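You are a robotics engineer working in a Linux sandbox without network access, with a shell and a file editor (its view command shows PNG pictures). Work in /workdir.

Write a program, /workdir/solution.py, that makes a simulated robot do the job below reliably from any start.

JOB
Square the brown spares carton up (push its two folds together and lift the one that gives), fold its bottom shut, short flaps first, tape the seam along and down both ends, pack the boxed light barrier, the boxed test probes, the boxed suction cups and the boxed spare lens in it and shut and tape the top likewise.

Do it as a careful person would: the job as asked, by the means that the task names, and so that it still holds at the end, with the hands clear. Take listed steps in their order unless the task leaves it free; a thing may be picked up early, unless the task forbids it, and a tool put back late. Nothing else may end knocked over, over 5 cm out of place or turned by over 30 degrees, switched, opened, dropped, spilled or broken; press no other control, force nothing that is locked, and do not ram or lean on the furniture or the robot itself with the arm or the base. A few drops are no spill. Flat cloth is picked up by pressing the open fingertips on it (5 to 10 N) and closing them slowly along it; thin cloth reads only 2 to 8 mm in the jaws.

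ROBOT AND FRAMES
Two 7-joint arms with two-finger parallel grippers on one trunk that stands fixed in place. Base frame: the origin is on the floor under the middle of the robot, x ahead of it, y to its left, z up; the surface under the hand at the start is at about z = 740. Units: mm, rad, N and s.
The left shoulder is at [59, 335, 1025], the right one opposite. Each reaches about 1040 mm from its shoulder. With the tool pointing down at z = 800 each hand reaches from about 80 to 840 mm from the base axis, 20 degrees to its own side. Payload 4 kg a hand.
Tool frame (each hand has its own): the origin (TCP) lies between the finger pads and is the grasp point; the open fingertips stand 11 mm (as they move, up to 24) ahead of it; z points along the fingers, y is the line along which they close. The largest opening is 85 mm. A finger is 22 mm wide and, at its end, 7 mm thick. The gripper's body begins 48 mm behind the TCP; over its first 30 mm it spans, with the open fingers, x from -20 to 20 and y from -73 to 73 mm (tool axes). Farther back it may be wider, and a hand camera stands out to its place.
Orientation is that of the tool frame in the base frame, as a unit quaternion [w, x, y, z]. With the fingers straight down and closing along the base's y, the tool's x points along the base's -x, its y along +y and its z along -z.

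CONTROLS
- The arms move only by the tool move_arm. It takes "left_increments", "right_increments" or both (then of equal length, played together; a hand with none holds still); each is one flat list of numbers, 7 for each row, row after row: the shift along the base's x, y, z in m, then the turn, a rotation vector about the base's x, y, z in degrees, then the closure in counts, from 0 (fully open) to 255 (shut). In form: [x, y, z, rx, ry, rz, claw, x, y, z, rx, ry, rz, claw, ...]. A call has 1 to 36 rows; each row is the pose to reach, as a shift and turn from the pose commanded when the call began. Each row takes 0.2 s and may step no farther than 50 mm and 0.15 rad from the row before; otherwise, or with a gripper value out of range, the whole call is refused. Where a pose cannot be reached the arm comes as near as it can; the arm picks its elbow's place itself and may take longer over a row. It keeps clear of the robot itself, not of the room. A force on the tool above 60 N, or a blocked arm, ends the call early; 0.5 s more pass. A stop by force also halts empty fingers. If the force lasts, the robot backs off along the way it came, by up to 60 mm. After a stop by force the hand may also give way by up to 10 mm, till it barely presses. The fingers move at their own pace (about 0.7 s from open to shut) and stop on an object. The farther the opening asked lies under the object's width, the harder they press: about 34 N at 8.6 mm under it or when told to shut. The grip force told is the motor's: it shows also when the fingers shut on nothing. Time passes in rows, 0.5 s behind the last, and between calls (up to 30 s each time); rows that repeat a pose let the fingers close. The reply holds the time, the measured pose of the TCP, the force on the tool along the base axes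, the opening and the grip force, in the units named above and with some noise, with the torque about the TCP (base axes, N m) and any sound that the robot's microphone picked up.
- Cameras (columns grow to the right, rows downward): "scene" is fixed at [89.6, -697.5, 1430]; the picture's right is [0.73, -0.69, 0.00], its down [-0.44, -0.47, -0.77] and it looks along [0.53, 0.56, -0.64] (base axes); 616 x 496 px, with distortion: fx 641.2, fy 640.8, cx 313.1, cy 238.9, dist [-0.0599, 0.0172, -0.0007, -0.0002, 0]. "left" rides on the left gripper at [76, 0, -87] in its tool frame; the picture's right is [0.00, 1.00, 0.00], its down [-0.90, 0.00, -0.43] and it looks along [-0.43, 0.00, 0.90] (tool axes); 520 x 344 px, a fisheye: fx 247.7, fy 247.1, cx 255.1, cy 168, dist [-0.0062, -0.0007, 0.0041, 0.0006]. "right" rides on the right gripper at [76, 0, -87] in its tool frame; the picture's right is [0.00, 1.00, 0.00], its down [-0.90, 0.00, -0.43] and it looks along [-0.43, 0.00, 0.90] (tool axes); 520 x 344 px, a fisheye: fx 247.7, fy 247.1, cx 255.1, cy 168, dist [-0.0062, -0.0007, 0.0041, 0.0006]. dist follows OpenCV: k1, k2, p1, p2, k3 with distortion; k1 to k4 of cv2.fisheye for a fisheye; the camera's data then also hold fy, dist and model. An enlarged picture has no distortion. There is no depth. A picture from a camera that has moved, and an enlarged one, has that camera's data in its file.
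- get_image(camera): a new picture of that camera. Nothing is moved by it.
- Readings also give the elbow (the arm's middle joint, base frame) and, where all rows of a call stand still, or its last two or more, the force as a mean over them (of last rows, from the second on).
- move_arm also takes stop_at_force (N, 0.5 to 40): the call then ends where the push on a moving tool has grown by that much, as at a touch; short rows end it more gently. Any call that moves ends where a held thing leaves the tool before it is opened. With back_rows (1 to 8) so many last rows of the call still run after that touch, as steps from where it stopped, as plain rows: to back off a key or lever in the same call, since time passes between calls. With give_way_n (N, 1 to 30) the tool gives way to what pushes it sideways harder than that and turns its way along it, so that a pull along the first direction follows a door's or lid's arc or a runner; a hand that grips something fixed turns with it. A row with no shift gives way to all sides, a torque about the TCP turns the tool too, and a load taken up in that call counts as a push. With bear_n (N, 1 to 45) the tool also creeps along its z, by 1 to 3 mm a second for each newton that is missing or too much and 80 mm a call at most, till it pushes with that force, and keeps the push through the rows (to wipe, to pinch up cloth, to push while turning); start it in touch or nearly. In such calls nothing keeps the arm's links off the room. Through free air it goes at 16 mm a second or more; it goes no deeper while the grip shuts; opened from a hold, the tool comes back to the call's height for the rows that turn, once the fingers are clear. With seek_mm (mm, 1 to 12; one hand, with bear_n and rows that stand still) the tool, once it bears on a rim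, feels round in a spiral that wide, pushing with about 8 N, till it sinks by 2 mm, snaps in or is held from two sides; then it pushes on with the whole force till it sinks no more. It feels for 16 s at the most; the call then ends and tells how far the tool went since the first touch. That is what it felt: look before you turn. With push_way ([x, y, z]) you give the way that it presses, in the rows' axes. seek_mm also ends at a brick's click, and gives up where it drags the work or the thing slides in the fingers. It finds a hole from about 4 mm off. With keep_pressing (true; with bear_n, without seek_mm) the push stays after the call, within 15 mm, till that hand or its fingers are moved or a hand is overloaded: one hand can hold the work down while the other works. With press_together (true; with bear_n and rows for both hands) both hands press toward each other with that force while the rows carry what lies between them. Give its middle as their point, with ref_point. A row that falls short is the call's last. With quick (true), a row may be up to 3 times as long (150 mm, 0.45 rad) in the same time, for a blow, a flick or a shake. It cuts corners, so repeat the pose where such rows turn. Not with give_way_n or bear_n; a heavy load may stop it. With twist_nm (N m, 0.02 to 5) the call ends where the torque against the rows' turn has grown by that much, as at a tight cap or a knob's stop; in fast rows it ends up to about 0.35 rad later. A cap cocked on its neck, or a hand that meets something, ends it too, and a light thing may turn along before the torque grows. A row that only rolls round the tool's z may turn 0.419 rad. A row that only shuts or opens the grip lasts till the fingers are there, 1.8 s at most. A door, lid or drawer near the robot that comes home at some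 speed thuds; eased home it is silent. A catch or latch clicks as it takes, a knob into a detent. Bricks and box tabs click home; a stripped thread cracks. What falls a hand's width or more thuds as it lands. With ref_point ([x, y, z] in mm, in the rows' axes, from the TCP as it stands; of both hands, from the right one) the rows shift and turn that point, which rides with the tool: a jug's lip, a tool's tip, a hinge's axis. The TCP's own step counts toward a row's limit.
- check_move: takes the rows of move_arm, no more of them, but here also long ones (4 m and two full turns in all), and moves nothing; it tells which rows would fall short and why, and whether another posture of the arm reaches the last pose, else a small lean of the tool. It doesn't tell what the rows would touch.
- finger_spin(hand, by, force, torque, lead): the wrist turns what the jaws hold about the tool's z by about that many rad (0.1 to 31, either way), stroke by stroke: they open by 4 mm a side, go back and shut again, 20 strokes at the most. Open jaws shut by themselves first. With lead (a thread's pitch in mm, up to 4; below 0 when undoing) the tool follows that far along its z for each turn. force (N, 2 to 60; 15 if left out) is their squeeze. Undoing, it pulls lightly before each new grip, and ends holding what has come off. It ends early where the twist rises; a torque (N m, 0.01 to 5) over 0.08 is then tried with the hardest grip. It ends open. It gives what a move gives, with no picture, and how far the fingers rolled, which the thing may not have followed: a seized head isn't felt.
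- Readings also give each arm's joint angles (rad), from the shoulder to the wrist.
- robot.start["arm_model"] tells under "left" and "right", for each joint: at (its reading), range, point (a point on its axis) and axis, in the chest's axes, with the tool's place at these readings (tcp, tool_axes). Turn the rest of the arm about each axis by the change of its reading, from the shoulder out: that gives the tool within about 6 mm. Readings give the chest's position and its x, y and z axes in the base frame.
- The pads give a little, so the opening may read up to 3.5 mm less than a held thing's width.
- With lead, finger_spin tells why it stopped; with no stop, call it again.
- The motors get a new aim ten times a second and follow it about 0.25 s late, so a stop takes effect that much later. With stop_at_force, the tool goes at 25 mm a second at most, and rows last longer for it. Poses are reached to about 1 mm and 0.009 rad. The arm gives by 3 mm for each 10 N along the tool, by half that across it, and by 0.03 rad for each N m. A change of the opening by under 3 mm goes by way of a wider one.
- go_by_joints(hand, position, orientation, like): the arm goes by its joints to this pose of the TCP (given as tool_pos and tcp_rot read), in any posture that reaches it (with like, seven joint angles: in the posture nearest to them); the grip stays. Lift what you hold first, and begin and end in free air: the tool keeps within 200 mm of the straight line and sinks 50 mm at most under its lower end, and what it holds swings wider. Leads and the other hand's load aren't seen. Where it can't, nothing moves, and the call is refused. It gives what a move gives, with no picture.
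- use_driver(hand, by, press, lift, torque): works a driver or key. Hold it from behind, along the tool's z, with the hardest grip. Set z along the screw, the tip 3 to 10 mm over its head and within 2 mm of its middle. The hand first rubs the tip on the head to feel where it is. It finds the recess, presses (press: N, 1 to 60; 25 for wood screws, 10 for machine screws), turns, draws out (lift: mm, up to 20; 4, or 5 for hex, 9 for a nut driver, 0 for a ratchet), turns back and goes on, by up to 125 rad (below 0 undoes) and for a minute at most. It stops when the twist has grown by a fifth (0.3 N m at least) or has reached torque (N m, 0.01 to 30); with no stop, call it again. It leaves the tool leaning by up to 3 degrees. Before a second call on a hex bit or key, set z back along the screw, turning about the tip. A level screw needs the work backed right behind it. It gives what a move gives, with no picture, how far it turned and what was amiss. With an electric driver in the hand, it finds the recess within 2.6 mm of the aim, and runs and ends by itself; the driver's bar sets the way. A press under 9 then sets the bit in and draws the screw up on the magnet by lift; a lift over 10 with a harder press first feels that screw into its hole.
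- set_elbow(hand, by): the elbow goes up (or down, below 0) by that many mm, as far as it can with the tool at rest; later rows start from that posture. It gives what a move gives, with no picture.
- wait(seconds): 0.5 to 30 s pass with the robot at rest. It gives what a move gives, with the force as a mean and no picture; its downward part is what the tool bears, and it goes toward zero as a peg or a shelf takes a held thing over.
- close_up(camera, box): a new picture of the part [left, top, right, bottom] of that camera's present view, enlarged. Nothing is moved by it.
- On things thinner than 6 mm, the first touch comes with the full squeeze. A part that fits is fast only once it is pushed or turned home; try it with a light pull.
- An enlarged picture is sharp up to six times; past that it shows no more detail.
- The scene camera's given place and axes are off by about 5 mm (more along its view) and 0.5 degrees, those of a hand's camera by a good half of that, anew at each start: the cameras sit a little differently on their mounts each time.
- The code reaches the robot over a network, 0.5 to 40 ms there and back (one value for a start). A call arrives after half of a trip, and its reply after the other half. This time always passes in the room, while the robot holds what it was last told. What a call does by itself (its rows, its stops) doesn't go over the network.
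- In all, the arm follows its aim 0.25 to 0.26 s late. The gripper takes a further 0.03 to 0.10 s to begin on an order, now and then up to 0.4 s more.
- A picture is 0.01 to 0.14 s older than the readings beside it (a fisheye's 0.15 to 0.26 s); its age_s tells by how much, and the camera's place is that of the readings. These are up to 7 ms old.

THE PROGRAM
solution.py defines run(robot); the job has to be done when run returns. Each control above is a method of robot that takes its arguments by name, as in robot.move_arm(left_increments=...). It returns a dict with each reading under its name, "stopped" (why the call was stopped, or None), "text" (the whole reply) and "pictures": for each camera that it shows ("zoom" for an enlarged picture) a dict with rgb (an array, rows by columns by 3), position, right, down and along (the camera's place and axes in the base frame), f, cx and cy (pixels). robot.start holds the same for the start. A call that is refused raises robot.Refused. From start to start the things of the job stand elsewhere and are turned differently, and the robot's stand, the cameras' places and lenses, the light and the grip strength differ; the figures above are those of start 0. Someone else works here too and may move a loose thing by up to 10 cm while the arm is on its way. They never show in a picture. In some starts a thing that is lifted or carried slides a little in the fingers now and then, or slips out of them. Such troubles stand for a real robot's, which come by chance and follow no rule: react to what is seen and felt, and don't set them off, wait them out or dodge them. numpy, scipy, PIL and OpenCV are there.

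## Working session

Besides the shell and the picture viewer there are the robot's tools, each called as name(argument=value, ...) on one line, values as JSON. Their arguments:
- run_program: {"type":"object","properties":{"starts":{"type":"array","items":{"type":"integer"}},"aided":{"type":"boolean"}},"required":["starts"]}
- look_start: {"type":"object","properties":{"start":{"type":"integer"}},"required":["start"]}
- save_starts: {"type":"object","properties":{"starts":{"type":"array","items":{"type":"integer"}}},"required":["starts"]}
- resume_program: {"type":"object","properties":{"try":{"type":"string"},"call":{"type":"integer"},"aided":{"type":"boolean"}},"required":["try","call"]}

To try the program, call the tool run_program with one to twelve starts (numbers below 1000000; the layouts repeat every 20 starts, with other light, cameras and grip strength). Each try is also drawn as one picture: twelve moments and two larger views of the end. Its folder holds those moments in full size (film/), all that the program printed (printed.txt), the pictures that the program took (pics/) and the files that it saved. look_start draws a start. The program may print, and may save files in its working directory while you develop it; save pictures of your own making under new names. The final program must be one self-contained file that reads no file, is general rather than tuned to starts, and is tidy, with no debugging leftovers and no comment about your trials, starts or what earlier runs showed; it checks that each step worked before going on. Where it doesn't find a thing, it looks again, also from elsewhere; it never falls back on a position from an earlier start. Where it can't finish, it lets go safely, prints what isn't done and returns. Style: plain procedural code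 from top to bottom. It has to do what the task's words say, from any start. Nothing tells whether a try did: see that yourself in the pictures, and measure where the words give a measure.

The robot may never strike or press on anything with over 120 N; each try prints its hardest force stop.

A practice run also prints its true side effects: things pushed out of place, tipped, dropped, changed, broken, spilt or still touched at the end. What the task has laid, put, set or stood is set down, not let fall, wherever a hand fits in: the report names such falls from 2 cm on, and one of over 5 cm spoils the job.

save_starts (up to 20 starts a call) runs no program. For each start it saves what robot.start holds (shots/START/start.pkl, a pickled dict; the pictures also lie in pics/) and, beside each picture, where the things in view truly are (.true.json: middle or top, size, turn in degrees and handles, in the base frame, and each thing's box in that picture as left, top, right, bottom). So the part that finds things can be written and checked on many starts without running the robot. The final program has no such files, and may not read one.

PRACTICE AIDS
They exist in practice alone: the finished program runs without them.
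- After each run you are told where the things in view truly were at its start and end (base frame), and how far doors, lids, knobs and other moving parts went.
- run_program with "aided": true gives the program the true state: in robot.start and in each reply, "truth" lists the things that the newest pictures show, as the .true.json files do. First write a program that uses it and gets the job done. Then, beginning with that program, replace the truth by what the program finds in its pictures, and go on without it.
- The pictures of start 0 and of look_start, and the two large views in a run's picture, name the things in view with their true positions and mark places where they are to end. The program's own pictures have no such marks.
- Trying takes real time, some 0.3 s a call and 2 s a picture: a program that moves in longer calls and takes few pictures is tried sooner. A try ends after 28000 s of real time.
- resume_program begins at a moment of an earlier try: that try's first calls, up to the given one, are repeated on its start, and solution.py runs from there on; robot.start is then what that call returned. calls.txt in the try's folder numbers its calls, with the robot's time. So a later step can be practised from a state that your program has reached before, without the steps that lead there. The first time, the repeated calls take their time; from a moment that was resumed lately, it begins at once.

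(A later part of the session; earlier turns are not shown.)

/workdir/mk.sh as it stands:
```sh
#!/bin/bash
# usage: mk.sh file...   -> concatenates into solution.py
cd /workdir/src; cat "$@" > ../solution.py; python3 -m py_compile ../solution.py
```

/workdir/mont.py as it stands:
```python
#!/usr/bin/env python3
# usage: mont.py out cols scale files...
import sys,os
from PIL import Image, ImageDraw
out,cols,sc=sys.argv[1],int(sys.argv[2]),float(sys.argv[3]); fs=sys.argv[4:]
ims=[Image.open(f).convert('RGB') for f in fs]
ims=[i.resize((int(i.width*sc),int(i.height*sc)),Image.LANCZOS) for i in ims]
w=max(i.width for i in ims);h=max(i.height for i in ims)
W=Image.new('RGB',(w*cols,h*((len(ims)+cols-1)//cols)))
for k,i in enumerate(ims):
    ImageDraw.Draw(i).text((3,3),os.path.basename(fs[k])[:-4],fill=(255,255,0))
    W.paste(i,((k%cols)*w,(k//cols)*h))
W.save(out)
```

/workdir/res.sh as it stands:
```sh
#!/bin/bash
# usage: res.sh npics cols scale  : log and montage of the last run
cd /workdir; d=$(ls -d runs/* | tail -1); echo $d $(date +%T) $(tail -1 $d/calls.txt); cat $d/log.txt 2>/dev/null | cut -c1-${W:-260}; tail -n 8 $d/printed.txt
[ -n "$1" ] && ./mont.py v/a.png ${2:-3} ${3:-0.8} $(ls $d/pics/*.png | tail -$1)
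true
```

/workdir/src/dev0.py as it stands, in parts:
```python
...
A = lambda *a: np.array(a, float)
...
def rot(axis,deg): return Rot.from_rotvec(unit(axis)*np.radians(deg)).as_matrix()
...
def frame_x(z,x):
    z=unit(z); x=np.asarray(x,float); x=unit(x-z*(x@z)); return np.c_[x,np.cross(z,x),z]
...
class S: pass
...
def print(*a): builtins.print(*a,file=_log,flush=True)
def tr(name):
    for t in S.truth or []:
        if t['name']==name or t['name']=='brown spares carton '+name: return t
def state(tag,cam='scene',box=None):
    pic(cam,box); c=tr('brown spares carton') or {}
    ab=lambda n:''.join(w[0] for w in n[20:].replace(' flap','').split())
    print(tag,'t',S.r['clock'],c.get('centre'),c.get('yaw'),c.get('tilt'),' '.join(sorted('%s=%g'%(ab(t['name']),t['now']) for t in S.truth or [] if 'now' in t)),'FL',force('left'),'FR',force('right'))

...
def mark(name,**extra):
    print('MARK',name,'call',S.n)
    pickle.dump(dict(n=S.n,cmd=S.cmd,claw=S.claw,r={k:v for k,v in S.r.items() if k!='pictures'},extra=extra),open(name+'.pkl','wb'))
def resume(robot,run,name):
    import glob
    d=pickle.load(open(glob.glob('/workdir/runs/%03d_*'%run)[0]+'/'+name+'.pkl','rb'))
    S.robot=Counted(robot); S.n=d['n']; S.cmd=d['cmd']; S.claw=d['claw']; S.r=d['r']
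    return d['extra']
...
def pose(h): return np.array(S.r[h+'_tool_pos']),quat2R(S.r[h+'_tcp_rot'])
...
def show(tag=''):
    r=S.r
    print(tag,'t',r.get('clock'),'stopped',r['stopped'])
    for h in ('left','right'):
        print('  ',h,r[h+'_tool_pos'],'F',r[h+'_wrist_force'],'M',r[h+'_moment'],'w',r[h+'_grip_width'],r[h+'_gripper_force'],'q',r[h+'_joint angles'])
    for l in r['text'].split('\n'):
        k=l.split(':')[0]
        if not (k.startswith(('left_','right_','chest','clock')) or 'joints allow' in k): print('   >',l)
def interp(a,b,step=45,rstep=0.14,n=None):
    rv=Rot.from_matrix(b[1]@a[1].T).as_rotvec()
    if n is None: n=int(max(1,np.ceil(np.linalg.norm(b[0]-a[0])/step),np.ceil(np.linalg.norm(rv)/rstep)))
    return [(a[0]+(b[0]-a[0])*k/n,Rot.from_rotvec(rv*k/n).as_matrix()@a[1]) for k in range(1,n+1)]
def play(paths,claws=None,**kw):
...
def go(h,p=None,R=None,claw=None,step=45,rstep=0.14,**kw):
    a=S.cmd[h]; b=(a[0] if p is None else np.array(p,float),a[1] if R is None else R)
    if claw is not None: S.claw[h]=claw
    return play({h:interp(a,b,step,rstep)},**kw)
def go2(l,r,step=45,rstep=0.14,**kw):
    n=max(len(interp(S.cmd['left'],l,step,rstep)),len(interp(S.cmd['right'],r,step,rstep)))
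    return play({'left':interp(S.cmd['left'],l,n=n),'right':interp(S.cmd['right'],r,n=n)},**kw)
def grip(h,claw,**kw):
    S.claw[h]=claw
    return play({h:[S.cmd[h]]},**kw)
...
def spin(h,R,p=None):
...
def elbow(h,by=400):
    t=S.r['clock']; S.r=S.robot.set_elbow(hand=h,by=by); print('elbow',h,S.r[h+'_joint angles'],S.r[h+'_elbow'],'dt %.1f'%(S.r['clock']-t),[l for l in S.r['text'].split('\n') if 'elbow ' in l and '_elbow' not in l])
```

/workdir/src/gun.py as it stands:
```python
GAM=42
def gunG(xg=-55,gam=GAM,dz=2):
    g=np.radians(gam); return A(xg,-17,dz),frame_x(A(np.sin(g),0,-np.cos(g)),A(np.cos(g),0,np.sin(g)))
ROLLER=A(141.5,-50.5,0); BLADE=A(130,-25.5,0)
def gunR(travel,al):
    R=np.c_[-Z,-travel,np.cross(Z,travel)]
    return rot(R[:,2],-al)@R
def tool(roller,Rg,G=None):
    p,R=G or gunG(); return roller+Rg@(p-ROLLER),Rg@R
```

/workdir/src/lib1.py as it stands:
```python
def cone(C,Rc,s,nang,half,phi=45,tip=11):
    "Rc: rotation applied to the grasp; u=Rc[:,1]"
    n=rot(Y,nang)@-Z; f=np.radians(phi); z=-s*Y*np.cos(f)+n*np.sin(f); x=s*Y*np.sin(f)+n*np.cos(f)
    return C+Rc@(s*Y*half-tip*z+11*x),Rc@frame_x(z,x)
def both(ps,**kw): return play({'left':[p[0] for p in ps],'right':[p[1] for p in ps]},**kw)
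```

View /workdir/v/a.png

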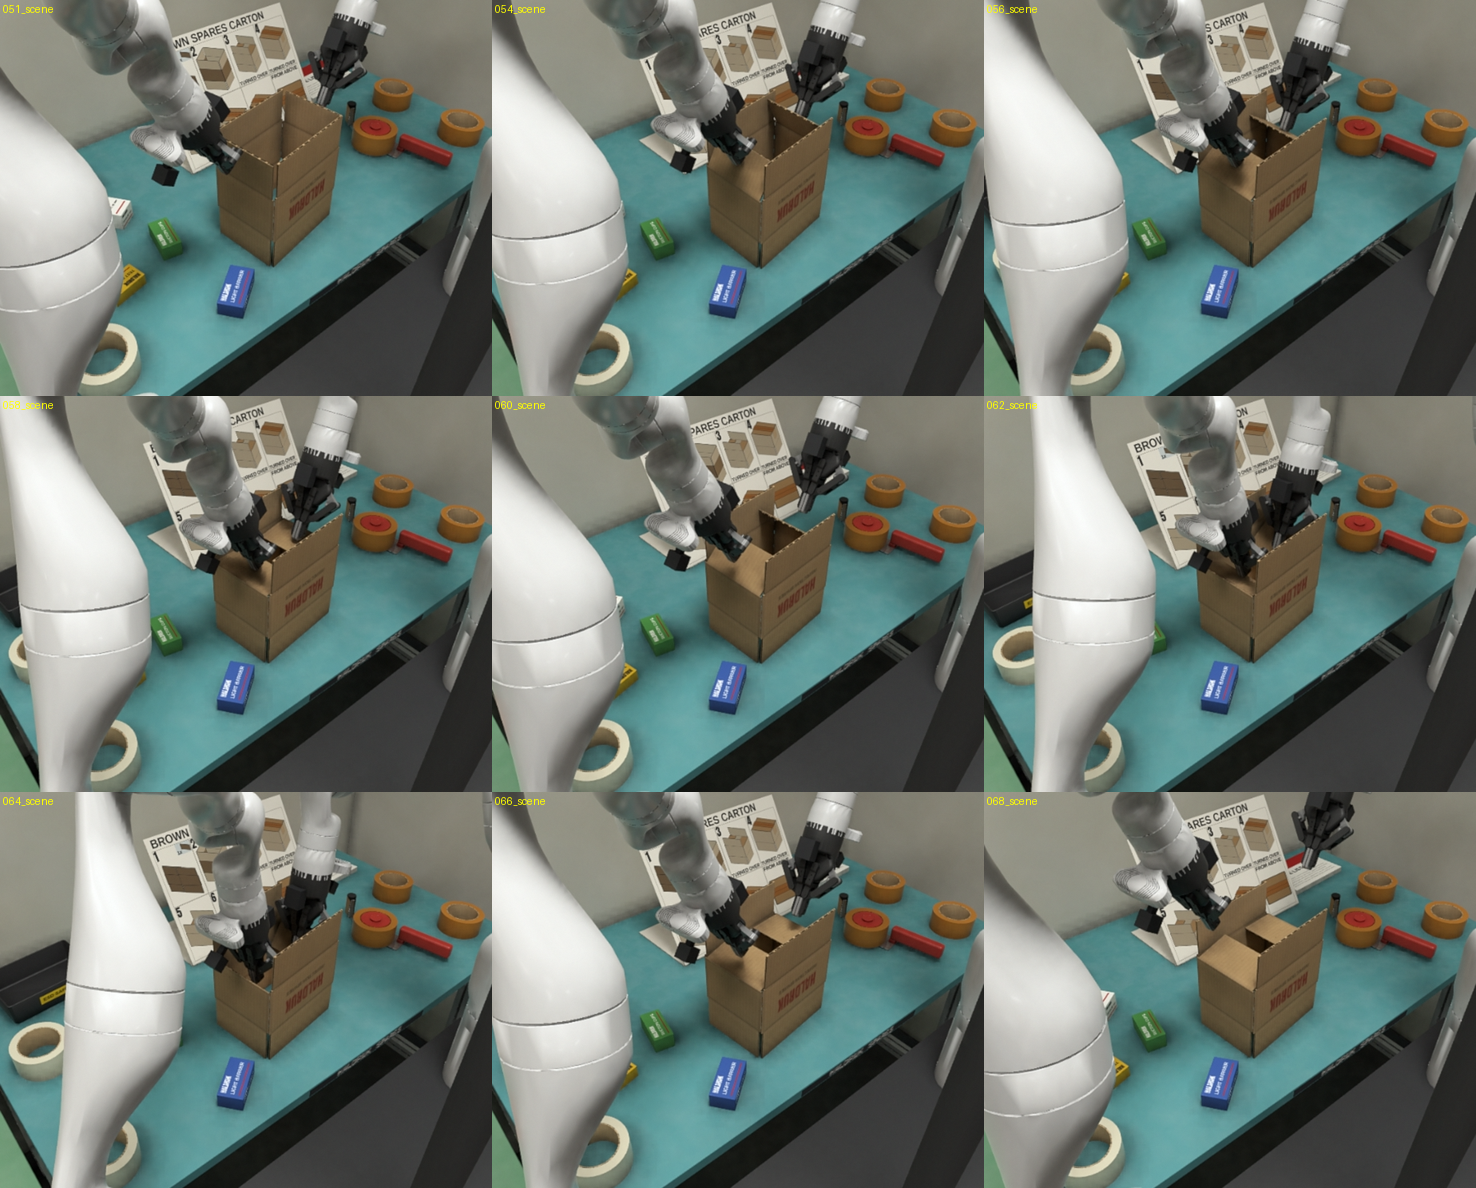

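```bash
cd /workdir
python3 - <<'E'
s=open('src/dev0.py').read()
s=s.replace("""S.r=S.robot.set_elbow(hand=h,by=by); print(""","""S.r=S.robot.set_elbow(hand=h,by=by); S.cmd[h]=pose(h) if 'out of reach' in S.r['text'] else S.cmd[h]; print(""")
open('src/dev0.py','w').write(s)
E
cat > src/h2.py <<'E'
def centre():
    c=tr('brown spares carton'); Rc=rot(Z,c['yaw']+90); th=np.radians(tr('left wall')['now'])
    C=A(*c['centre'])+Rc@A(71.5,-70*np.cos(th),0); C[2]=861.5; return C,Rc
def run(robot):
    resume(robot,24,'free'); S.loose=True
    S.r=S.robot.wait(seconds=0.5); show()
    for h in S.cmd: print(S.cmd[h][0]); S.cmd[h]=pose(h)
    state('start'); C,Rc=centre(); w,u=Rc[:,0],Rc[:,1]; print(C)
    def P(s,ang,r,back=0,tilt=40):
        t=np.radians(ang); a=np.radians(tilt); z=-s*u*np.sin(a)-Z*np.cos(a); R=frame_x(z,s*u)
        n=s*w*np.cos(t)+Z*np.sin(t); d=Z*np.cos(t)-s*w*np.sin(t)
        c=C+s*w*70+Z*50.5+d*r+n*(3+back)+s*u*20
        return c-24*z+s*w*7*np.clip((90-ang)/20,-1,1)-R[:,0]*11,R
    PP=lambda *a:(P(1,*a),P(-1,*a))
    go2(*[(p+Z*50,R) for p,R in PP(0,55,25)]); go2(*PP(0,55,25)); show(); state('pre')
    def arc(a,b,pre=[]): both(pre+[PP(t,52) for t in np.linspace(a,b,int(abs(b-a)/6)+2)]+[PP(b,52)]*3)
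    go2(*PP(0,52,0),step=8)
    arc(0,30); state('30'); arc(30,60); state('60'); arc(60,90); show(); state('90'); arc(90,102); show(); state('102'); arc(102,20); state('back')
    go2(*[(S.cmd[h][0]+Z*80+s*u*80,S.cmd[h][1]) for h,s in(('left',1),('right',-1))]); state('free'); mark('free',C=C,Rc=Rc)
E
./mk.sh dev0.py kin.py cam.py gun.py lib1.py h2.py
```

```text
(no output)
```

resume_program(try="runs/024_start4", call=62, aided=true)

```text
start 4: the program crashed; ended at 103 s after 11 calls; force stops 0; side effects: sp carton back bottom is still touched; sp carton front bottom is still touched; picture: runs/025_start4/film.png
truly, at the start (base frame, mm): brown spares carton middle [453.0, -171.0, 742.0], turned -79.0 degrees; boxed light barrier middle [315.0, 10.0, 756.0], turned -53.0 degrees; brown spares carton inside top [409.0, -180.0, 813.0], turned -79.0 degrees; boxed test probes middle [457.0, 158.0, 753.0], turned 103.0 degrees; boxed suction cups middle [507.0, 37.0, 757.0], turned -11.0 degrees; boxed spare lens middle [637.0, 83.0, 760.0], turned -53.0 degrees; brown spares carton back wall middle [479.0, -309.0, 751.0], turned to 178.0 degrees (shut 90.0, open 0.0); brown spares carton back top flap middle [564.0, -292.0, 751.0], turned to 0.0 degrees (shut 90.0, open 0.0); brown spares carton back bottom flap middle [394.0, -325.0, 751.0], turned to 0.0 degrees (shut 90.0, open 0.0); brown spares carton left wall middle [447.0, -142.0, 748.0], turned to 2.0 degrees (shut 90.0, open 0.0); brown spares carton front top flap middle [537.0, -155.0, 742.0], turned to 0.0 degrees (shut 90.0, open 0.0); brown spares carton left top flap middle [528.0, -126.0, 748.0], turned to 0.0 degrees (shut 90.0, open 0.0); brown spares carton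 front bottom flap middle [368.0, -188.0, 742.0], turned to 0.0 degrees (shut 90.0, open 0.0); brown spares carton left bottom flap middle [366.0, -157.0, 748.0], turned to 0.0 degrees (shut 90.0, open 0.0); leaflet middle [764.0, -337.0, 873.0], turned -87.0 degrees; cream tape roll middle [330.0, 260.0, 764.0], turned -90.0 degrees
truly, at the end (base frame, mm): brown spares carton middle [370.0, -180.0, 861.0], turned -78.0 degrees; boxed light barrier middle [315.0, 10.0, 756.0], turned -53.0 degrees; brown spares carton inside top [440.0, -165.0, 906.0], turned -78.0 degrees; boxed test probes middle [457.0, 158.0, 753.0], turned 103.0 degrees; boxed suction cups middle [507.0, 37.0, 757.0], turned -11.0 degrees; boxed spare lens middle [637.0, 83.0, 760.0], turned -53.0 degrees; brown spares carton front bottom flap middle [377.0, -179.0, 947.0], turned to 11.7 degrees (shut 90.0, open 0.0); brown spares carton back bottom flap middle [502.0, -152.0, 947.0], turned to 13.6 degrees (shut 90.0, open 0.0); brown spares carton right bottom flap middle [455.0, -230.0, 915.0], turned to 79.1 degrees (shut 90.0, open 0.0); brown spares carton left bottom flap middle [426.0, -100.0, 916.0], turned to 77.5 degrees (shut 90.0, open 0.0); brown spares carton back wall middle [510.0, -150.0, 861.0], turned to 90.5 degrees (shut 90.0, open 0.0); brown spares carton right wall middle [462.0, -265.0, 861.0], turned to 89.5 degrees (shut 90.0, open 0.0); brown spares carton left wall middle [418.0, -66.0, 861.0], turned to 89.5 degrees (shut 90.0, open 0.0); brown spares carton front top flap middle [369.0, -180.0, 775.0], turned to -0.6 degrees (shut 90.0, open 0.0); brown spares carton back top flap middle [509.0, -151.0, 775.0], turned to 2.8 degrees (shut 90.0, open 0.0);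 brown spares carton right top flap middle [462.0, -265.0, 779.0], turned to -0.0 degrees (shut 90.0, open 0.0)
truly, parts that move: brown spares carton back wall turns from 90 (shut) to 0 (open) degrees: 178 at the start, 45 to 178 on the way, 90.5 at the end; brown spares carton back top flap turns from 90 (shut) to 0 (open) degrees: 0 at the start, 0 to 2.8 on the way, 2.8 at the end; brown spares carton back bottom flap turns from 90 (shut) to 0 (open) degrees: 0 at the start, -1.5 to 14.5 on the way, 13.6 at the end; brown spares carton left wall turns from 90 (shut) to 0 (open) degrees: 2 at the start, 2 to 135 on the way, 89.5 at the end; brown spares carton front top flap turns from 90 (shut) to 0 (open) degrees: 0 at the start, -1.5 to 1 on the way, -0.6 at the end; brown spares carton left top flap turns from 90 (shut) to 0 (open) degrees: 0 at the start, 0 to 0 on the way, -0 at the end; brown spares carton front bottom flap turns from 90 (shut) to 0 (open) degrees: 0 at the start, -1.5 to 12.9 on the way, 11.7 at the end; brown spares carton left bottom flap turns from 90 (shut) to 0 (open) degrees: 0 at the start, 0 to 142.1 on the way, 77.5 at the end
Traceback (most recent call last):
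  File "solution.py", line 239, in run
    arc(0,30); state('30'); arc(30,60); state('60'); arc(60,90); show(); state('90'); arc(90,102); show(); state('102'); arc(102,20); state('back')
                                                     ~~~^^^^^^^
  File "solution.py", line 237, in arc
    def arc(a,b,pre=[]): both(pre+[PP(t,52) for t in np.linspace(a,b,int(abs(b-a)/6)+2)]+[PP(b,52)]*3)
                         ~~~~^^^^^^^^^^^^^^^^^^^^^^^^^^^^^^^^^^^^^^^^^^^^^^^^^^^^^^^^^^^^^^^^^^^^^^^^^
  File "solution.py", line 221, in both
    def both(ps,**kw): return play({'left':[p[0] for p in ps],'right':[p[1] for p in ps]},**kw)
                              ~~~~^^^^^^^^^^^^^^^^^^^^^^^^^^^^^^^^^^^^^^^^^^^^^^^^^^^^^^^^^^^^^
  File "solution.py", line 75, in play
    S.r=S.robot.move_arm(**args,**kw)
        ~~~~~~~~~~~~~~~~^^^^^^^^^^^^^
  File "solution.py", line 33, in f
    return getattr(s.r,k)(**kw)
           ~~~~~~~~~~~~~~^^^^^^
Refused: row 1 steps farther than a row can; nothing moved
```

```bash
cd /workdir; ./res.sh 6 3 0.8
```

```text
runs/025_start4 04:30:40 72 103.2 s get_image
 t 93.9 stopped None
   left [389.1, -32.3, 1047.6] F [-1.3, -0.1, 0.0] M [-0.01, 0.01, 0.0] w 0.0 22.9 q [0.635, 0.197, 0.009, 1.751, -0.429, 0.878, -2.161]
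   right [441.4, -310.1, 1043.9] F [1.2, -0.6, -0.1] M [0.0, 0.0, -0.02] w 0.0 19.9 q [-0.539, 0.34, -0.346, 1.59, -0.33, 1.433, -1.101]
[ 387.8  -32.8 1044.3]
[ 441.7 -309.8 1044.3]
start t 93.9 [345.0, -180.0, 861.0] -81.0 90 bb=-1.4 bt=0.7 bw=92.8 fb=-1.4 ft=0.7 lb=75.5 lt=-0 lw=87.2 rb=79 rw=87.2 FL [-1.3 -0.1  0. ] FR [ 1.2 -0.6 -0.1]
[ 416.2 -172.2  861.5]
 t 96.2 stopped None
   left [515.0, -128.2, 992.6] F [-0.2, 0.1, -0.1] M [0.02, 0.02, 0.04] w 0.0 22.4 q [0.485, 0.564, -0.105, 1.515, -0.733, 0.712, -1.806]
   right [316.8, -215.2, 992.8] F [0.0, 0.6, 0.6] M [0.01, 0.02, -0.03] w 0.0 20.0 q [-0.602, 0.183, -0.368, 2.136, -0.62, 1.213, -0.845]
pre t 96.2 [345.0, -180.0, 861.0] -81.0 90 bb=-1.4 bt=0.7 bw=92.8 fb=-1.4 ft=0.7 lb=75.5 lt=-0 lw=87.2 rb=79 rw=87.2 FL [-0.2  0.1 -0.1] FR [0.  0.6 0.6]
30 t 100.1 [352.0, -180.0, 861.0] -80.0 90 bb=14.5 bt=1.5 bw=90.3 fb=12.9 ft=-1.5 lb=76.6 lt=-0 lw=89.7 rb=78.9 rw=89.7 FL [23.6  9.5  3. ] FR [-23.5  -9.7  15.8]
STOP t 103.2 stopped stopped in row 10 (left hand): the arm was blocked (hand on something outside); the commanded pose is now the measured one
   left [500.8, -120.0, 989.4] F [4.1, 1.4, 1.7] M [0.04, -0.02, 0.04] w 0.0 22.5 q [0.524, 0.473, -0.129, 1.717, -0.81, 0.436, -1.752]
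   right [371.7, -204.5, 976.4] F [-4.2, -3.5, 3.2] M [-0.01, 0.05, -0.03] w 0.0 19.8 q [-0.534, 0.351, -0.422, 1.995, -0.585, 1.152, -0.948]
   > stops so far: 1
   > stopped in row 10 (left hand): the arm was blocked (hand on something outside); the commanded pose is now the measured one
60 t 103.2 [370.0, -180.0, 861.0] -78.0 90 bb=13.6 bt=2.8 bw=90.5 fb=11.7 ft=-0.6 lb=77.5 lt=-0 lw=89.5 rb=79.1 rw=89.5 FL [4.1 1.4 1.7] FR [-4.2 -3.5  3.2]
    return getattr(s.r,k)(**kw)
           ~~~~~~~~~~~~~~^^^^^^
    return self._answer()
           ~~~~~~~~~~~~^^
Refused: row 1 steps farther than a row can; nothing moved
```

View /workdir/v/a.png

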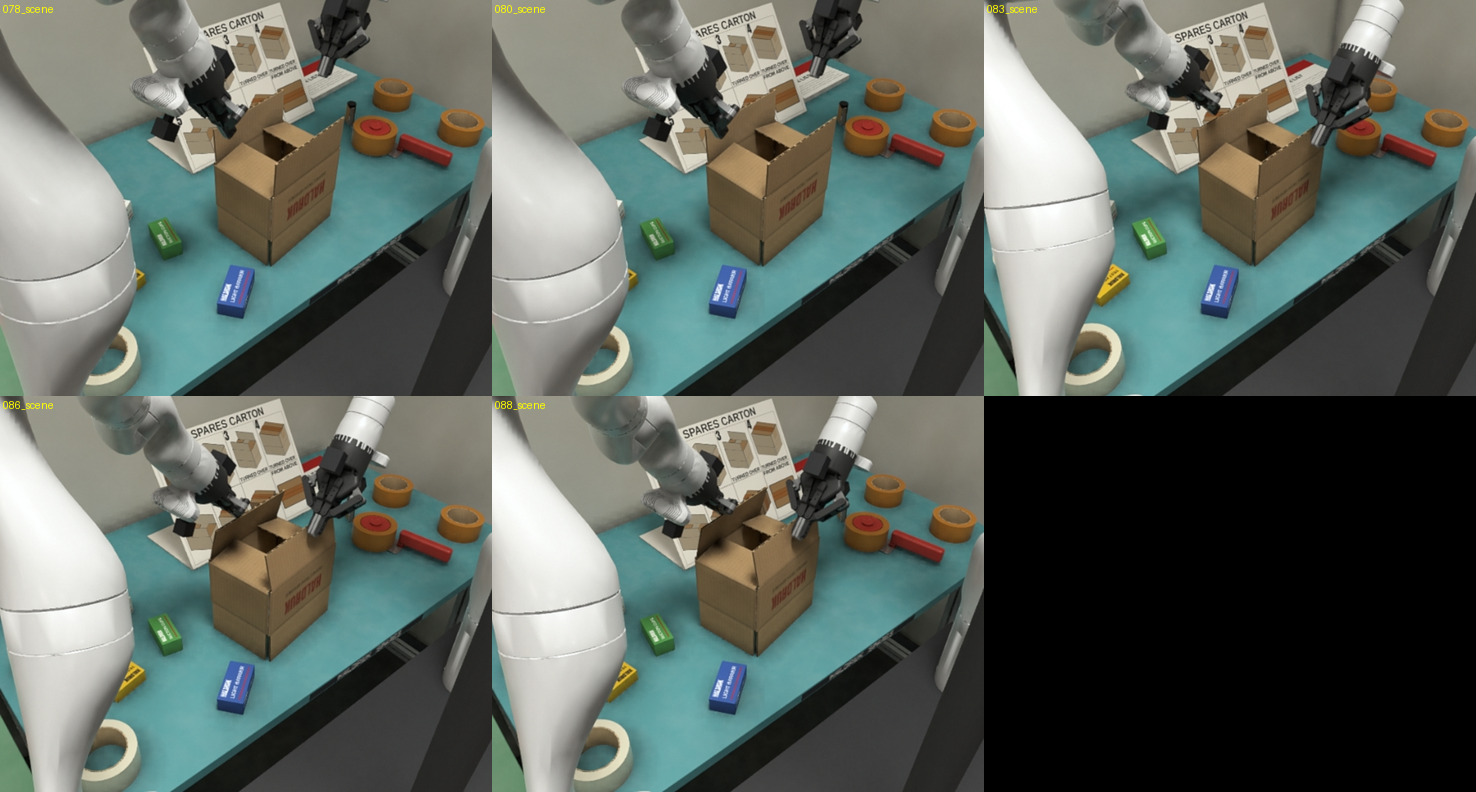

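```bash
cd /workdir
cat >> src/lib1.py <<'E'
def centre():
    c=tr('brown spares carton'); Rc=rot(Z,c['yaw']+90); th=np.radians(tr('left wall')['now'])
    C=A(*c['centre'])+Rc@A(71.5,-70*np.cos(th),0); C[2]=861.5; return C,Rc
def line(h,b,step=45): return interp(S.cmd[h],b,step)
E
cat > src/h3.py <<'E'
def run(robot):
    resume(robot,24,'free'); S.loose=True
    S.r=S.robot.wait(seconds=0.5)
    state('start'); C,Rc=centre(); w,u=Rc[:,0],Rc[:,1]; print(C)
    def P(s,ang,r,back=0,tilt=30,tip=11):
        t=np.radians(ang); a=np.radians(tilt); z=-s*w*np.sin(a)-Z*np.cos(a); R=frame_x(z,w)
        n=s*w*np.cos(t)+Z*np.sin(t); d=Z*np.cos(t)-s*w*np.sin(t)
        c=C+s*w*70+Z*50.5+d*r+n*(3+back)
        return c-tip*z+s*R[:,0]*11*np.clip((90-tilt-ang)/20,-1,1),R
    S.claw['left']=S.claw['right']=0
    RA=frame_x(-Z*np.cos(.2)-w*np.sin(.2),w); hold=C+w*22+Z*(46.5+3-5)-11*RA[:,2]
    p,R=P(-1,0,60,25)
    go('right',p+Z*60-u*120-w*30); spin('right',R); spin('left',RA,hold+Z*110); elbow('left')
    go2((hold+Z*30,RA),(p+Z*60,R)); go2((hold,RA),(p,R),step=10); show(); state('held'); mark('held',C=C,Rc=Rc)
    def arc(h,s,a,b,r0=60,r1=55): play({h:line(h,P(s,a,r0),8)+[P(s,t,r) for t,r in zip(np.linspace(a,b,int(abs(b-a)/6)+2),np.linspace(r0,r1,int(abs(b-a)/6)+2))]+[P(s,b,r1)]*2})
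    arc('right',-1,0,25,60,56); state('25'); arc('right',-1,25,52,56,50); show(); state('52')
    go('left',hold+Z*90+w*20,step=20); state('out'); p,R=P(1,0,60,25); go('left',p+Z*50,R)
    arc('right',-1,52,97,50,40); show(); state('97'); go('left',p,R)
    arc('left',1,0,45,60,52); state('45'); arc('left',1,45,97,52,40); show(); state('shut'); mark('shut',C=C,Rc=Rc)
    go2(P(1,97,40,20),P(-1,97,40,20),step=8); go2(P(1,20,60,30),P(-1,20,60,30),step=15); state('free'); mark('free',C=C,Rc=Rc)
E
./mk.sh dev0.py kin.py cam.py gun.py lib1.py h3.py
```

```text
(no output)
```

resume_program(try="runs/024_start4", call=62, aided=true)

```text
start 4: the program ran to its end; ended at 123 s after 28 calls; force stops 0; side effects: none; picture: runs/026_start4/film.png
truly, at the start (base frame, mm): brown spares carton middle [453.0, -171.0, 742.0], turned -79.0 degrees; boxed light barrier middle [315.0, 10.0, 756.0], turned -53.0 degrees; brown spares carton inside top [409.0, -180.0, 813.0], turned -79.0 degrees; boxed test probes middle [457.0, 158.0, 753.0], turned 103.0 degrees; boxed suction cups middle [507.0, 37.0, 757.0], turned -11.0 degrees; boxed spare lens middle [637.0, 83.0, 760.0], turned -53.0 degrees; brown spares carton back wall middle [479.0, -309.0, 751.0], turned to 178.0 degrees (shut 90.0, open 0.0); brown spares carton back top flap middle [564.0, -292.0, 751.0], turned to 0.0 degrees (shut 90.0, open 0.0); brown spares carton back bottom flap middle [394.0, -325.0, 751.0], turned to 0.0 degrees (shut 90.0, open 0.0); brown spares carton left wall middle [447.0, -142.0, 748.0], turned to 2.0 degrees (shut 90.0, open 0.0); brown spares carton front top flap middle [537.0, -155.0, 742.0], turned to 0.0 degrees (shut 90.0, open 0.0); brown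 spares carton left top flap middle [528.0, -126.0, 748.0], turned to 0.0 degrees (shut 90.0, open 0.0); brown spares carton front bottom flap middle [368.0, -188.0, 742.0], turned to 0.0 degrees (shut 90.0, open 0.0); brown spares carton left bottom flap middle [366.0, -157.0, 748.0], turned to 0.0 degrees (shut 90.0, open 0.0); leaflet middle [764.0, -337.0, 873.0], turned -87.0 degrees; cream tape roll middle [330.0, 260.0, 764.0], turned -90.0 degrees
truly, at the end (base frame, mm): brown spares carton middle [408.0, -172.0, 861.0], turned -81.0 degrees; boxed light barrier middle [315.0, 10.0, 756.0], turned -53.0 degrees; brown spares carton inside top [479.0, -160.0, 906.0], turned -81.0 degrees; boxed test probes middle [457.0, 158.0, 753.0], turned 103.0 degrees; boxed suction cups middle [507.0, 37.0, 757.0], turned -11.0 degrees; boxed spare lens middle [637.0, 83.0, 760.0], turned -53.0 degrees; brown spares carton front bottom flap middle [409.0, -172.0, 948.0], turned to 1.4 degrees (shut 90.0, open 0.0); brown spares carton left bottom flap middle [468.0, -98.0, 911.0], turned to 85.5 degrees (shut 90.0, open 0.0); brown spares carton right bottom flap middle [492.0, -229.0, 915.0], turned to 78.8 degrees (shut 90.0, open 0.0); brown spares carton back bottom flap middle [552.0, -155.0, 948.0], turned to -1.4 degrees (shut 90.0, open 0.0); brown spares carton back wall middle [551.0, -156.0, 861.0], turned to 92.7 degrees (shut 90.0, open 0.0); brown spares carton left wall middle [464.0, -63.0, 861.0], turned to 87.3 degrees (shut 90.0, open 0.0); brown spares carton right wall middle [496.0, -264.0, 861.0], turned to 87.3 degrees (shut 90.0, open 0.0); brown spares carton front top flap middle [408.0, -172.0, 775.0], turned to -1.0 degrees (shut 90.0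, open 0.0); brown spares carton left top flap middle [464.0, -63.0, 779.0], turned to -0.0 degrees (shut 90.0, open 0.0); brown spares carton back top flap middle [550.0, -156.0, 775.0], turned to 1.7 degrees (shut 90.0, open 0.0)
truly, parts that move: brown spares carton back wall turns from 90 (shut) to 0 (open) degrees: 178 at the start, 92.7 to 178 on the way, 92.7 at the end; brown spares carton back top flap turns from 90 (shut) to 0 (open) degrees: 0 at the start, 0 to 3.2 on the way, 1.7 at the end; brown spares carton back bottom flap turns from 90 (shut) to 0 (open) degrees: 0 at the start, -1.4 to 0 on the way, -1.4 at the end; brown spares carton left wall turns from 90 (shut) to 0 (open) degrees: 2 at the start, 2 to 87.3 on the way, 87.3 at the end; brown spares carton front top flap turns from 90 (shut) to 0 (open) degrees: 0 at the start, -1 to 0.7 on the way, -1 at the end; brown spares carton left top flap turns from 90 (shut) to 0 (open) degrees: 0 at the start, 0 to 0 on the way, -0 at the end; brown spares carton front bottom flap turns from 90 (shut) to 0 (open) degrees: 0 at the start, -1.4 to 4.7 on the way, 1.4 at the end; brown spares carton left bottom flap turns from 90 (shut) to 0 (open) degrees: 0 at the start, 0 to 94.9 on the way, 85.5 at the end
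```

```bash
cd /workdir; ./res.sh 9 3 0.7
```

```text
runs/026_start4 04:33:40 90 122.6 s get_image
start t 93.9 [345.0, -180.0, 861.0] -81.0 90 bb=-1.4 bt=0.7 bw=92.8 fb=-1.4 lb=75.5 lt=-0 lw=87.2 rb=79 rt=-0 rw=87.2 FL [-1.3 -0.1  0. ] FR [ 1.2 -0.6 -0.1]
[ 416.2 -172.2  861.5]
elbow left [0.766, 1.03, -0.534, 0.302, 0.288, 1.936, -1.131] [324.9, 86.2, 1246.0] dt 1.2 []
 t 107.6 stopped None
   left [440.0, -167.9, 918.0] F [-1.3, -1.0, 2.5] M [0.02, 0.01, -0.05] w 85.3 0.6 q [0.672, 1.021, -0.543, 0.723, 0.272, 1.557, -1.169]
   right [304.4, -190.2, 975.0] F [0.4, -0.7, -1.0] M [0.02, 0.01, -0.03] w 84.9 0.1 q [-0.915, -0.792, -0.808, 2.449, -0.909, 0.918, 0.733]
held t 107.6 [345.0, -180.0, 861.0] -81.0 90 bb=-1.4 bt=0.8 bw=92.7 fb=-1.4 ft=0.7 lb=94.9 lt=-0 lw=87.3 rb=94.4 rw=87.3 FL [-1.3 -1.   2.5] FR [ 0.4 -0.7 -1. ]
MARK held call 73
25 t 110.5 [364.0, -178.0, 861.0] -81.0 90 bb=-1.4 bt=3.2 bw=92.8 fb=4.7 ft=-0.1 lb=94.6 lt=-0 lw=87.2 rb=94.3 rw=87.2 FL [ 1.  -0.8  1.9] FR [-1.7  0.5  1. ]
 t 112.9 stopped None
   left [440.1, -167.8, 918.3] F [1.6, 1.5, 2.7] M [0.04, -0.03, 0.02] w 85.3 0.8 q [0.672, 1.021, -0.543, 0.723, 0.272, 1.557, -1.169]
   right [373.4, -178.9, 952.4] F [-2.0, -1.0, 0.0] M [-0.02, 0.02, -0.01] w 85.1 0.5 q [-1.176, -0.593, -1.218, 2.382, -1.052, 0.656, 0.791]
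52 t 112.9 [387.0, -174.0, 862.0] -81.0 90 bb=-1.4 bt=2.8 bw=92.8 fb=3.5 ft=-1 lb=94.6 lt=-0 lw=87.2 rb=94.4 rw=87.2 FL [1.6 1.5 2.7] FR [-2. -1.  0.]
out t 114.5 [389.0, -174.0, 861.0] -81.0 90 bb=-1.4 bw=92.7 fb=1.4 ft=-1 lb=85.9 lt=-0 lw=87.3 rb=78.9 rt=-0 rw=87.3 FL [-0.3  0.1 -0.4] FR [-0.1 -0.5 -0.3]
   ! left hand out of reach, approached as far as the arm can: row 1 (row 1: joint 6 at its end (1 is at the shoulder); short by 20.0 mm and 0.087 rad)
 t 118.3 stopped None
   left [463.8, -164.0, 1009.5] F [-0.5, -0.5, 0.8] M [0.01, 0.02, -0.04] w 84.8 0.1 q [0.773, 1.138, -0.499, 0.105, 0.269, 2.028, -1.073]
   right [390.1, -176.2, 925.2] F [0.3, -0.7, 0.0] M [0.05, 0.0, 0.0] w 84.8 0.0 q [-1.347, -0.548, -1.45, 2.402, -1.213, 0.534, 0.925]
97 t 118.3 [408.0, -172.0, 861.0] -81.0 90 bb=-1.4 bw=92.7 fb=1.4 ft=-1 lb=85.5 lt=-0 lw=87.3 rb=78.8 rt=-0 rw=87.3 FL [-0.5 -0.5  0.8] FR [ 0.3 -0.7  0. ]
   ! left hand out of reach, approached as far as the arm can: row 1 (row 1: joint 6 at its end (1 is at the shoulder); short by 23.0 mm and 0.087 rad)
   ! left hand out of reach, approached as far as the arm can: row 1 (row 1: joint 6 at its end (1 is at the shoulder); short by 8.0 mm and 0.035 rad)
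45 t 119.8 [408.0, -172.0, 861.0] -81.0 90 bb=-1.4 bw=92.7 fb=1.4 ft=-1 lb=85.5 lt=-0 lw=87.3 rb=78.8 rt=-0 rw=87.3 FL [ 0.8 -0.1 -0.4] FR [-0.8  0.4 -0.3]
   ! left hand out of reach, approached as far as the arm can: row 1 (row 1: joint 4, 6 at its end (1 is at the shoulder); short by 6.0 mm and 0.035 rad)
 t 120.5 stopped None
   left [464.7, -163.5, 1006.5] F [0.1, 0.3, 0.1] M [0.01, 0.01, -0.04] w 84.8 0.0 q [0.777, 1.161, -0.499, 0.063, 0.265, 2.053, -1.065]
   right [390.1, -176.2, 925.2] F [1.0, 0.2, -0.6] M [0.0, 0.03, 0.0] w 84.8 0.0 q [-1.347, -0.548, -1.45, 2.402, -1.213, 0.534, 0.925]
   > left hand out of reach, approached as far as the arm can: row 1 (row 1: joint 4, 6 at its end (1 is at the shoulder); short by 6.0 mm and 0.035 rad)
shut t 120.5 [408.0, -172.0, 861.0] -81.0 90 bb=-1.4 bw=92.7 fb=1.4 ft=-1 lb=85.5 lt=-0 lw=87.3 rb=78.8 rt=-0 rw=87.3 FL [0.1 0.3 0.1] FR [ 1.   0.2 -0.6]
MARK shut call 87
   ! left hand out of reach, approached as far as the arm can: row 4 (row 4: joint 6 at its end (1 is at the shoulder); short by 3.0 mm and 0.017 rad)
   ! left hand out of reach, approached as far as the arm can: row 1 (row 1: joint 6 at its end (1 is at the shoulder); short by 10.0 mm and 0.035 rad)
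free t 122.6 [408.0, -172.0, 861.0] -81.0 90 bb=-1.4 bw=92.7 fb=1.4 ft=-1 lb=85.5 lt=-0 lw=87.3 rb=78.8 rt=-0 rw=87.3 FL [-0.2  0.4  0.2] FR [ 0.2  0.5 -0.8]
MARK free call 90
```

View /workdir/v/a.png

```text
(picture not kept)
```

```bash
cd /workdir
cat > src/h4.py <<'E'
def run(robot):
    resume(robot,24,'free'); S.loose=True
    S.r=S.robot.wait(seconds=0.5)
    state('start'); C,Rc=centre(); w,u=Rc[:,0],Rc[:,1]; print(C)
    def flap(s,ang):
        t=np.radians(ang); return C+s*w*70+Z*50.5, Z*np.cos(t)-s*w*np.sin(t), s*w*np.cos(t)+Z*np.sin(t)
    RA=frame_x(-Z,w); hold=C-w*20+Z*(46.5+3-5+11)
    def pinch(ang,back=0):
        o,d,n=flap(1,ang); z=-u*.866-d*.5
        return o+d*52+u*75+n*1.5-z*back,frame_x(z,-d)
    def PR(ang,r,back=0):
        o,d,n=flap(-1,ang); return o+d*r+n*(3+back)-u*20+Z*11-w*11*np.clip((90-ang)/20,-1,1),RA
    def PL(ang,r,back=0,tilt=45):
        o,d,n=flap(1,ang); a=np.radians(tilt); R=frame_x(-u*np.sin(a)-Z*np.cos(a),u)
        return o+d*r+n*(3+back)+u*55-24*R[:,2]+w*7*np.clip((90-ang)/20,-1,1)-R[:,0]*11,R
    S.claw['left']=100; S.claw['right']=0
    go('left',*pinch(0,90)); spin('right',RA,hold+Z*110); elbow('right')
    go2(pinch(0,50),(hold+Z*30,RA)); go2(pinch(0),(hold,RA),step=10); grip('left',255); show(); state('held')
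    play({'left':[pinch(a) for a in np.linspace(0,55,11)[1:]]+[pinch(55)]*2}); show(); state('55')
    go('right',hold+Z*95,step=25); state('out'); p,R=PR(0,60,20); go('right',p+Z*40); go('right',p)
    def arc(h,P,a,b,r0,r1):
        n=int(abs(b-a)/6)+2; play({h:line(h,P(a,r0),8)+[P(t,r) for t,r in zip(np.linspace(a,b,n),np.linspace(r0,r1,n))]+[P(b,r1)]*2})
    arc('right',PR,0,45,60,52); state('45'); arc('right',PR,45,97,52,42); show(); state('97')
    grip('left',170); S.claw['left']=170; go('left',*pinch(45,60),step=10); state('released')
    S.claw['left']=255; p,R=PL(10,58,20); go('left',pinch(45,60)[0]+Z*50); go('left',p+Z*40,R); go('left',p)
    arc('left',PL,10,97,58,42); show(); state('shut'); mark('shut',C=C,Rc=Rc)
    go2(PL(97,42,20),PR(97,42,20),step=8); go2(PL(20,60,30),PR(20,60,30),step=15); state('free'); mark('free',C=C,Rc=Rc)
E
./mk.sh dev0.py kin.py cam.py gun.py lib1.py h4.py
```

```text
(no output)
```

resume_program(try="runs/024_start4", call=62, aided=true)

```text
start 4: the program ran to its end; ended at 134 s after 32 calls; force stops 0; side effects: none; picture: runs/027_start4/film.png
truly, at the start (base frame, mm): brown spares carton middle [453.0, -171.0, 742.0], turned -79.0 degrees; boxed light barrier middle [315.0, 10.0, 756.0], turned -53.0 degrees; brown spares carton inside top [409.0, -180.0, 813.0], turned -79.0 degrees; boxed test probes middle [457.0, 158.0, 753.0], turned 103.0 degrees; boxed suction cups middle [507.0, 37.0, 757.0], turned -11.0 degrees; boxed spare lens middle [637.0, 83.0, 760.0], turned -53.0 degrees; brown spares carton back wall middle [479.0, -309.0, 751.0], turned to 178.0 degrees (shut 90.0, open 0.0); brown spares carton back top flap middle [564.0, -292.0, 751.0], turned to 0.0 degrees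 (shut 90.0, open 0.0); brown spares carton back bottom flap middle [394.0, -325.0, 751.0], turned to 0.0 degrees (shut 90.0, open 0.0); brown spares carton left wall middle [447.0, -142.0, 748.0], turned to 2.0 degrees (shut 90.0, open 0.0); brown spares carton front top flap middle [537.0, -155.0, 742.0], turned to 0.0 degrees (shut 90.0, open 0.0); brown spares carton left top flap middle [528.0, -126.0, 748.0], turned to 0.0 degrees (shut 90.0, open 0.0); brown spares carton front bottom flap middle [368.0, -188.0, 742.0], turned to 0.0 degrees (shut 90.0, open 0.0); brown spares carton left bottom flap middle [366.0, -157.0, 748.0], turned to 0.0 degrees (shut 90.0, open 0.0); leaflet middle [764.0, -337.0, 873.0], turned -87.0 degrees; cream tape roll middle [330.0, 260.0, 764.0], turned -90.0 degrees
truly, at the end (base frame, mm): brown spares carton middle [359.0, -197.0, 861.0], turned -64.0 degrees; boxed light barrier middle [315.0, 10.0, 756.0], turned -53.0 degrees; brown spares carton inside top [423.0, -165.0, 906.0], turned -64.0 degrees; boxed test probes middle [457.0, 158.0, 753.0], turned 103.0 degrees; boxed suction cups middle [507.0, 37.0, 757.0], turned -11.0 degrees; boxed spare lens middle [637.0, 83.0, 760.0], turned -53.0 degrees; brown spares carton front bottom flap middle [383.0, -185.0, 936.0], turned to 48.9 degrees (shut 90.0, open 0.0); brown spares carton back bottom flap middle [467.0, -148.0, 937.0], turned to 45.6 degrees (shut 90.0, open 0.0); brown spares carton left bottom flap middle [394.0, -108.0, 909.0], turned to 88.2 degrees (shut 90.0, open 0.0); brown spares carton back wall middle [490.0, -137.0, 861.0], turned to 91.9 degrees (shut 90.0, open 0.0); brown spares carton right bottom flap middle [455.0, -226.0, 909.0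], turned to 88.1 degrees (shut 90.0, open 0.0); brown spares carton left wall middle [379.0, -75.0, 861.0], turned to 88.1 degrees (shut 90.0, open 0.0); brown spares carton right wall middle [470.0, -258.0, 861.0], turned to 88.1 degrees (shut 90.0, open 0.0); brown spares carton front top flap middle [359.0, -197.0, 775.0], turned to 0.7 degrees (shut 90.0, open 0.0); brown spares carton back top flap middle [490.0, -137.0, 775.0], turned to 0.1 degrees (shut 90.0, open 0.0); brown spares carton left top flap middle [379.0, -75.0, 779.0], turned to -0.0 degrees (shut 90.0, open 0.0)
truly, parts that move: brown spares carton back wall turns from 90 (shut) to 0 (open) degrees: 178 at the start, 91.4 to 178 on the way, 91.9 at the end; brown spares carton back top flap turns from 90 (shut) to 0 (open) degrees: 0 at the start, 0 to 0.7 on the way, 0.1 at the end; brown spares carton back bottom flap turns from 90 (shut) to 0 (open) degrees: 0 at the start, -1.4 to 90.1 on the way, 45.6 at the end; brown spares carton left wall turns from 90 (shut) to 0 (open) degrees: 2 at the start, 2 to 88.6 on the way, 88.1 at the end; brown spares carton front top flap turns from 90 (shut) to 0 (open) degrees: 0 at the start, -6.7 to 0.7 on the way, 0.7 at the end; brown spares carton left top flap turns from 90 (shut) to 0 (open) degrees: 0 at the start, 0 to 0 on the way, -0 at the end; brown spares carton front bottom flap turns from 90 (shut) to 0 (open) degrees: 0 at the start, -1.4 to 85.8 on the way, 48.9 at the end; brown spares carton left bottom flap turns from 90 (shut) to 0 (open) degrees: 0 at the start, 0 to 95.1 on the way, 88.2 at the end
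```

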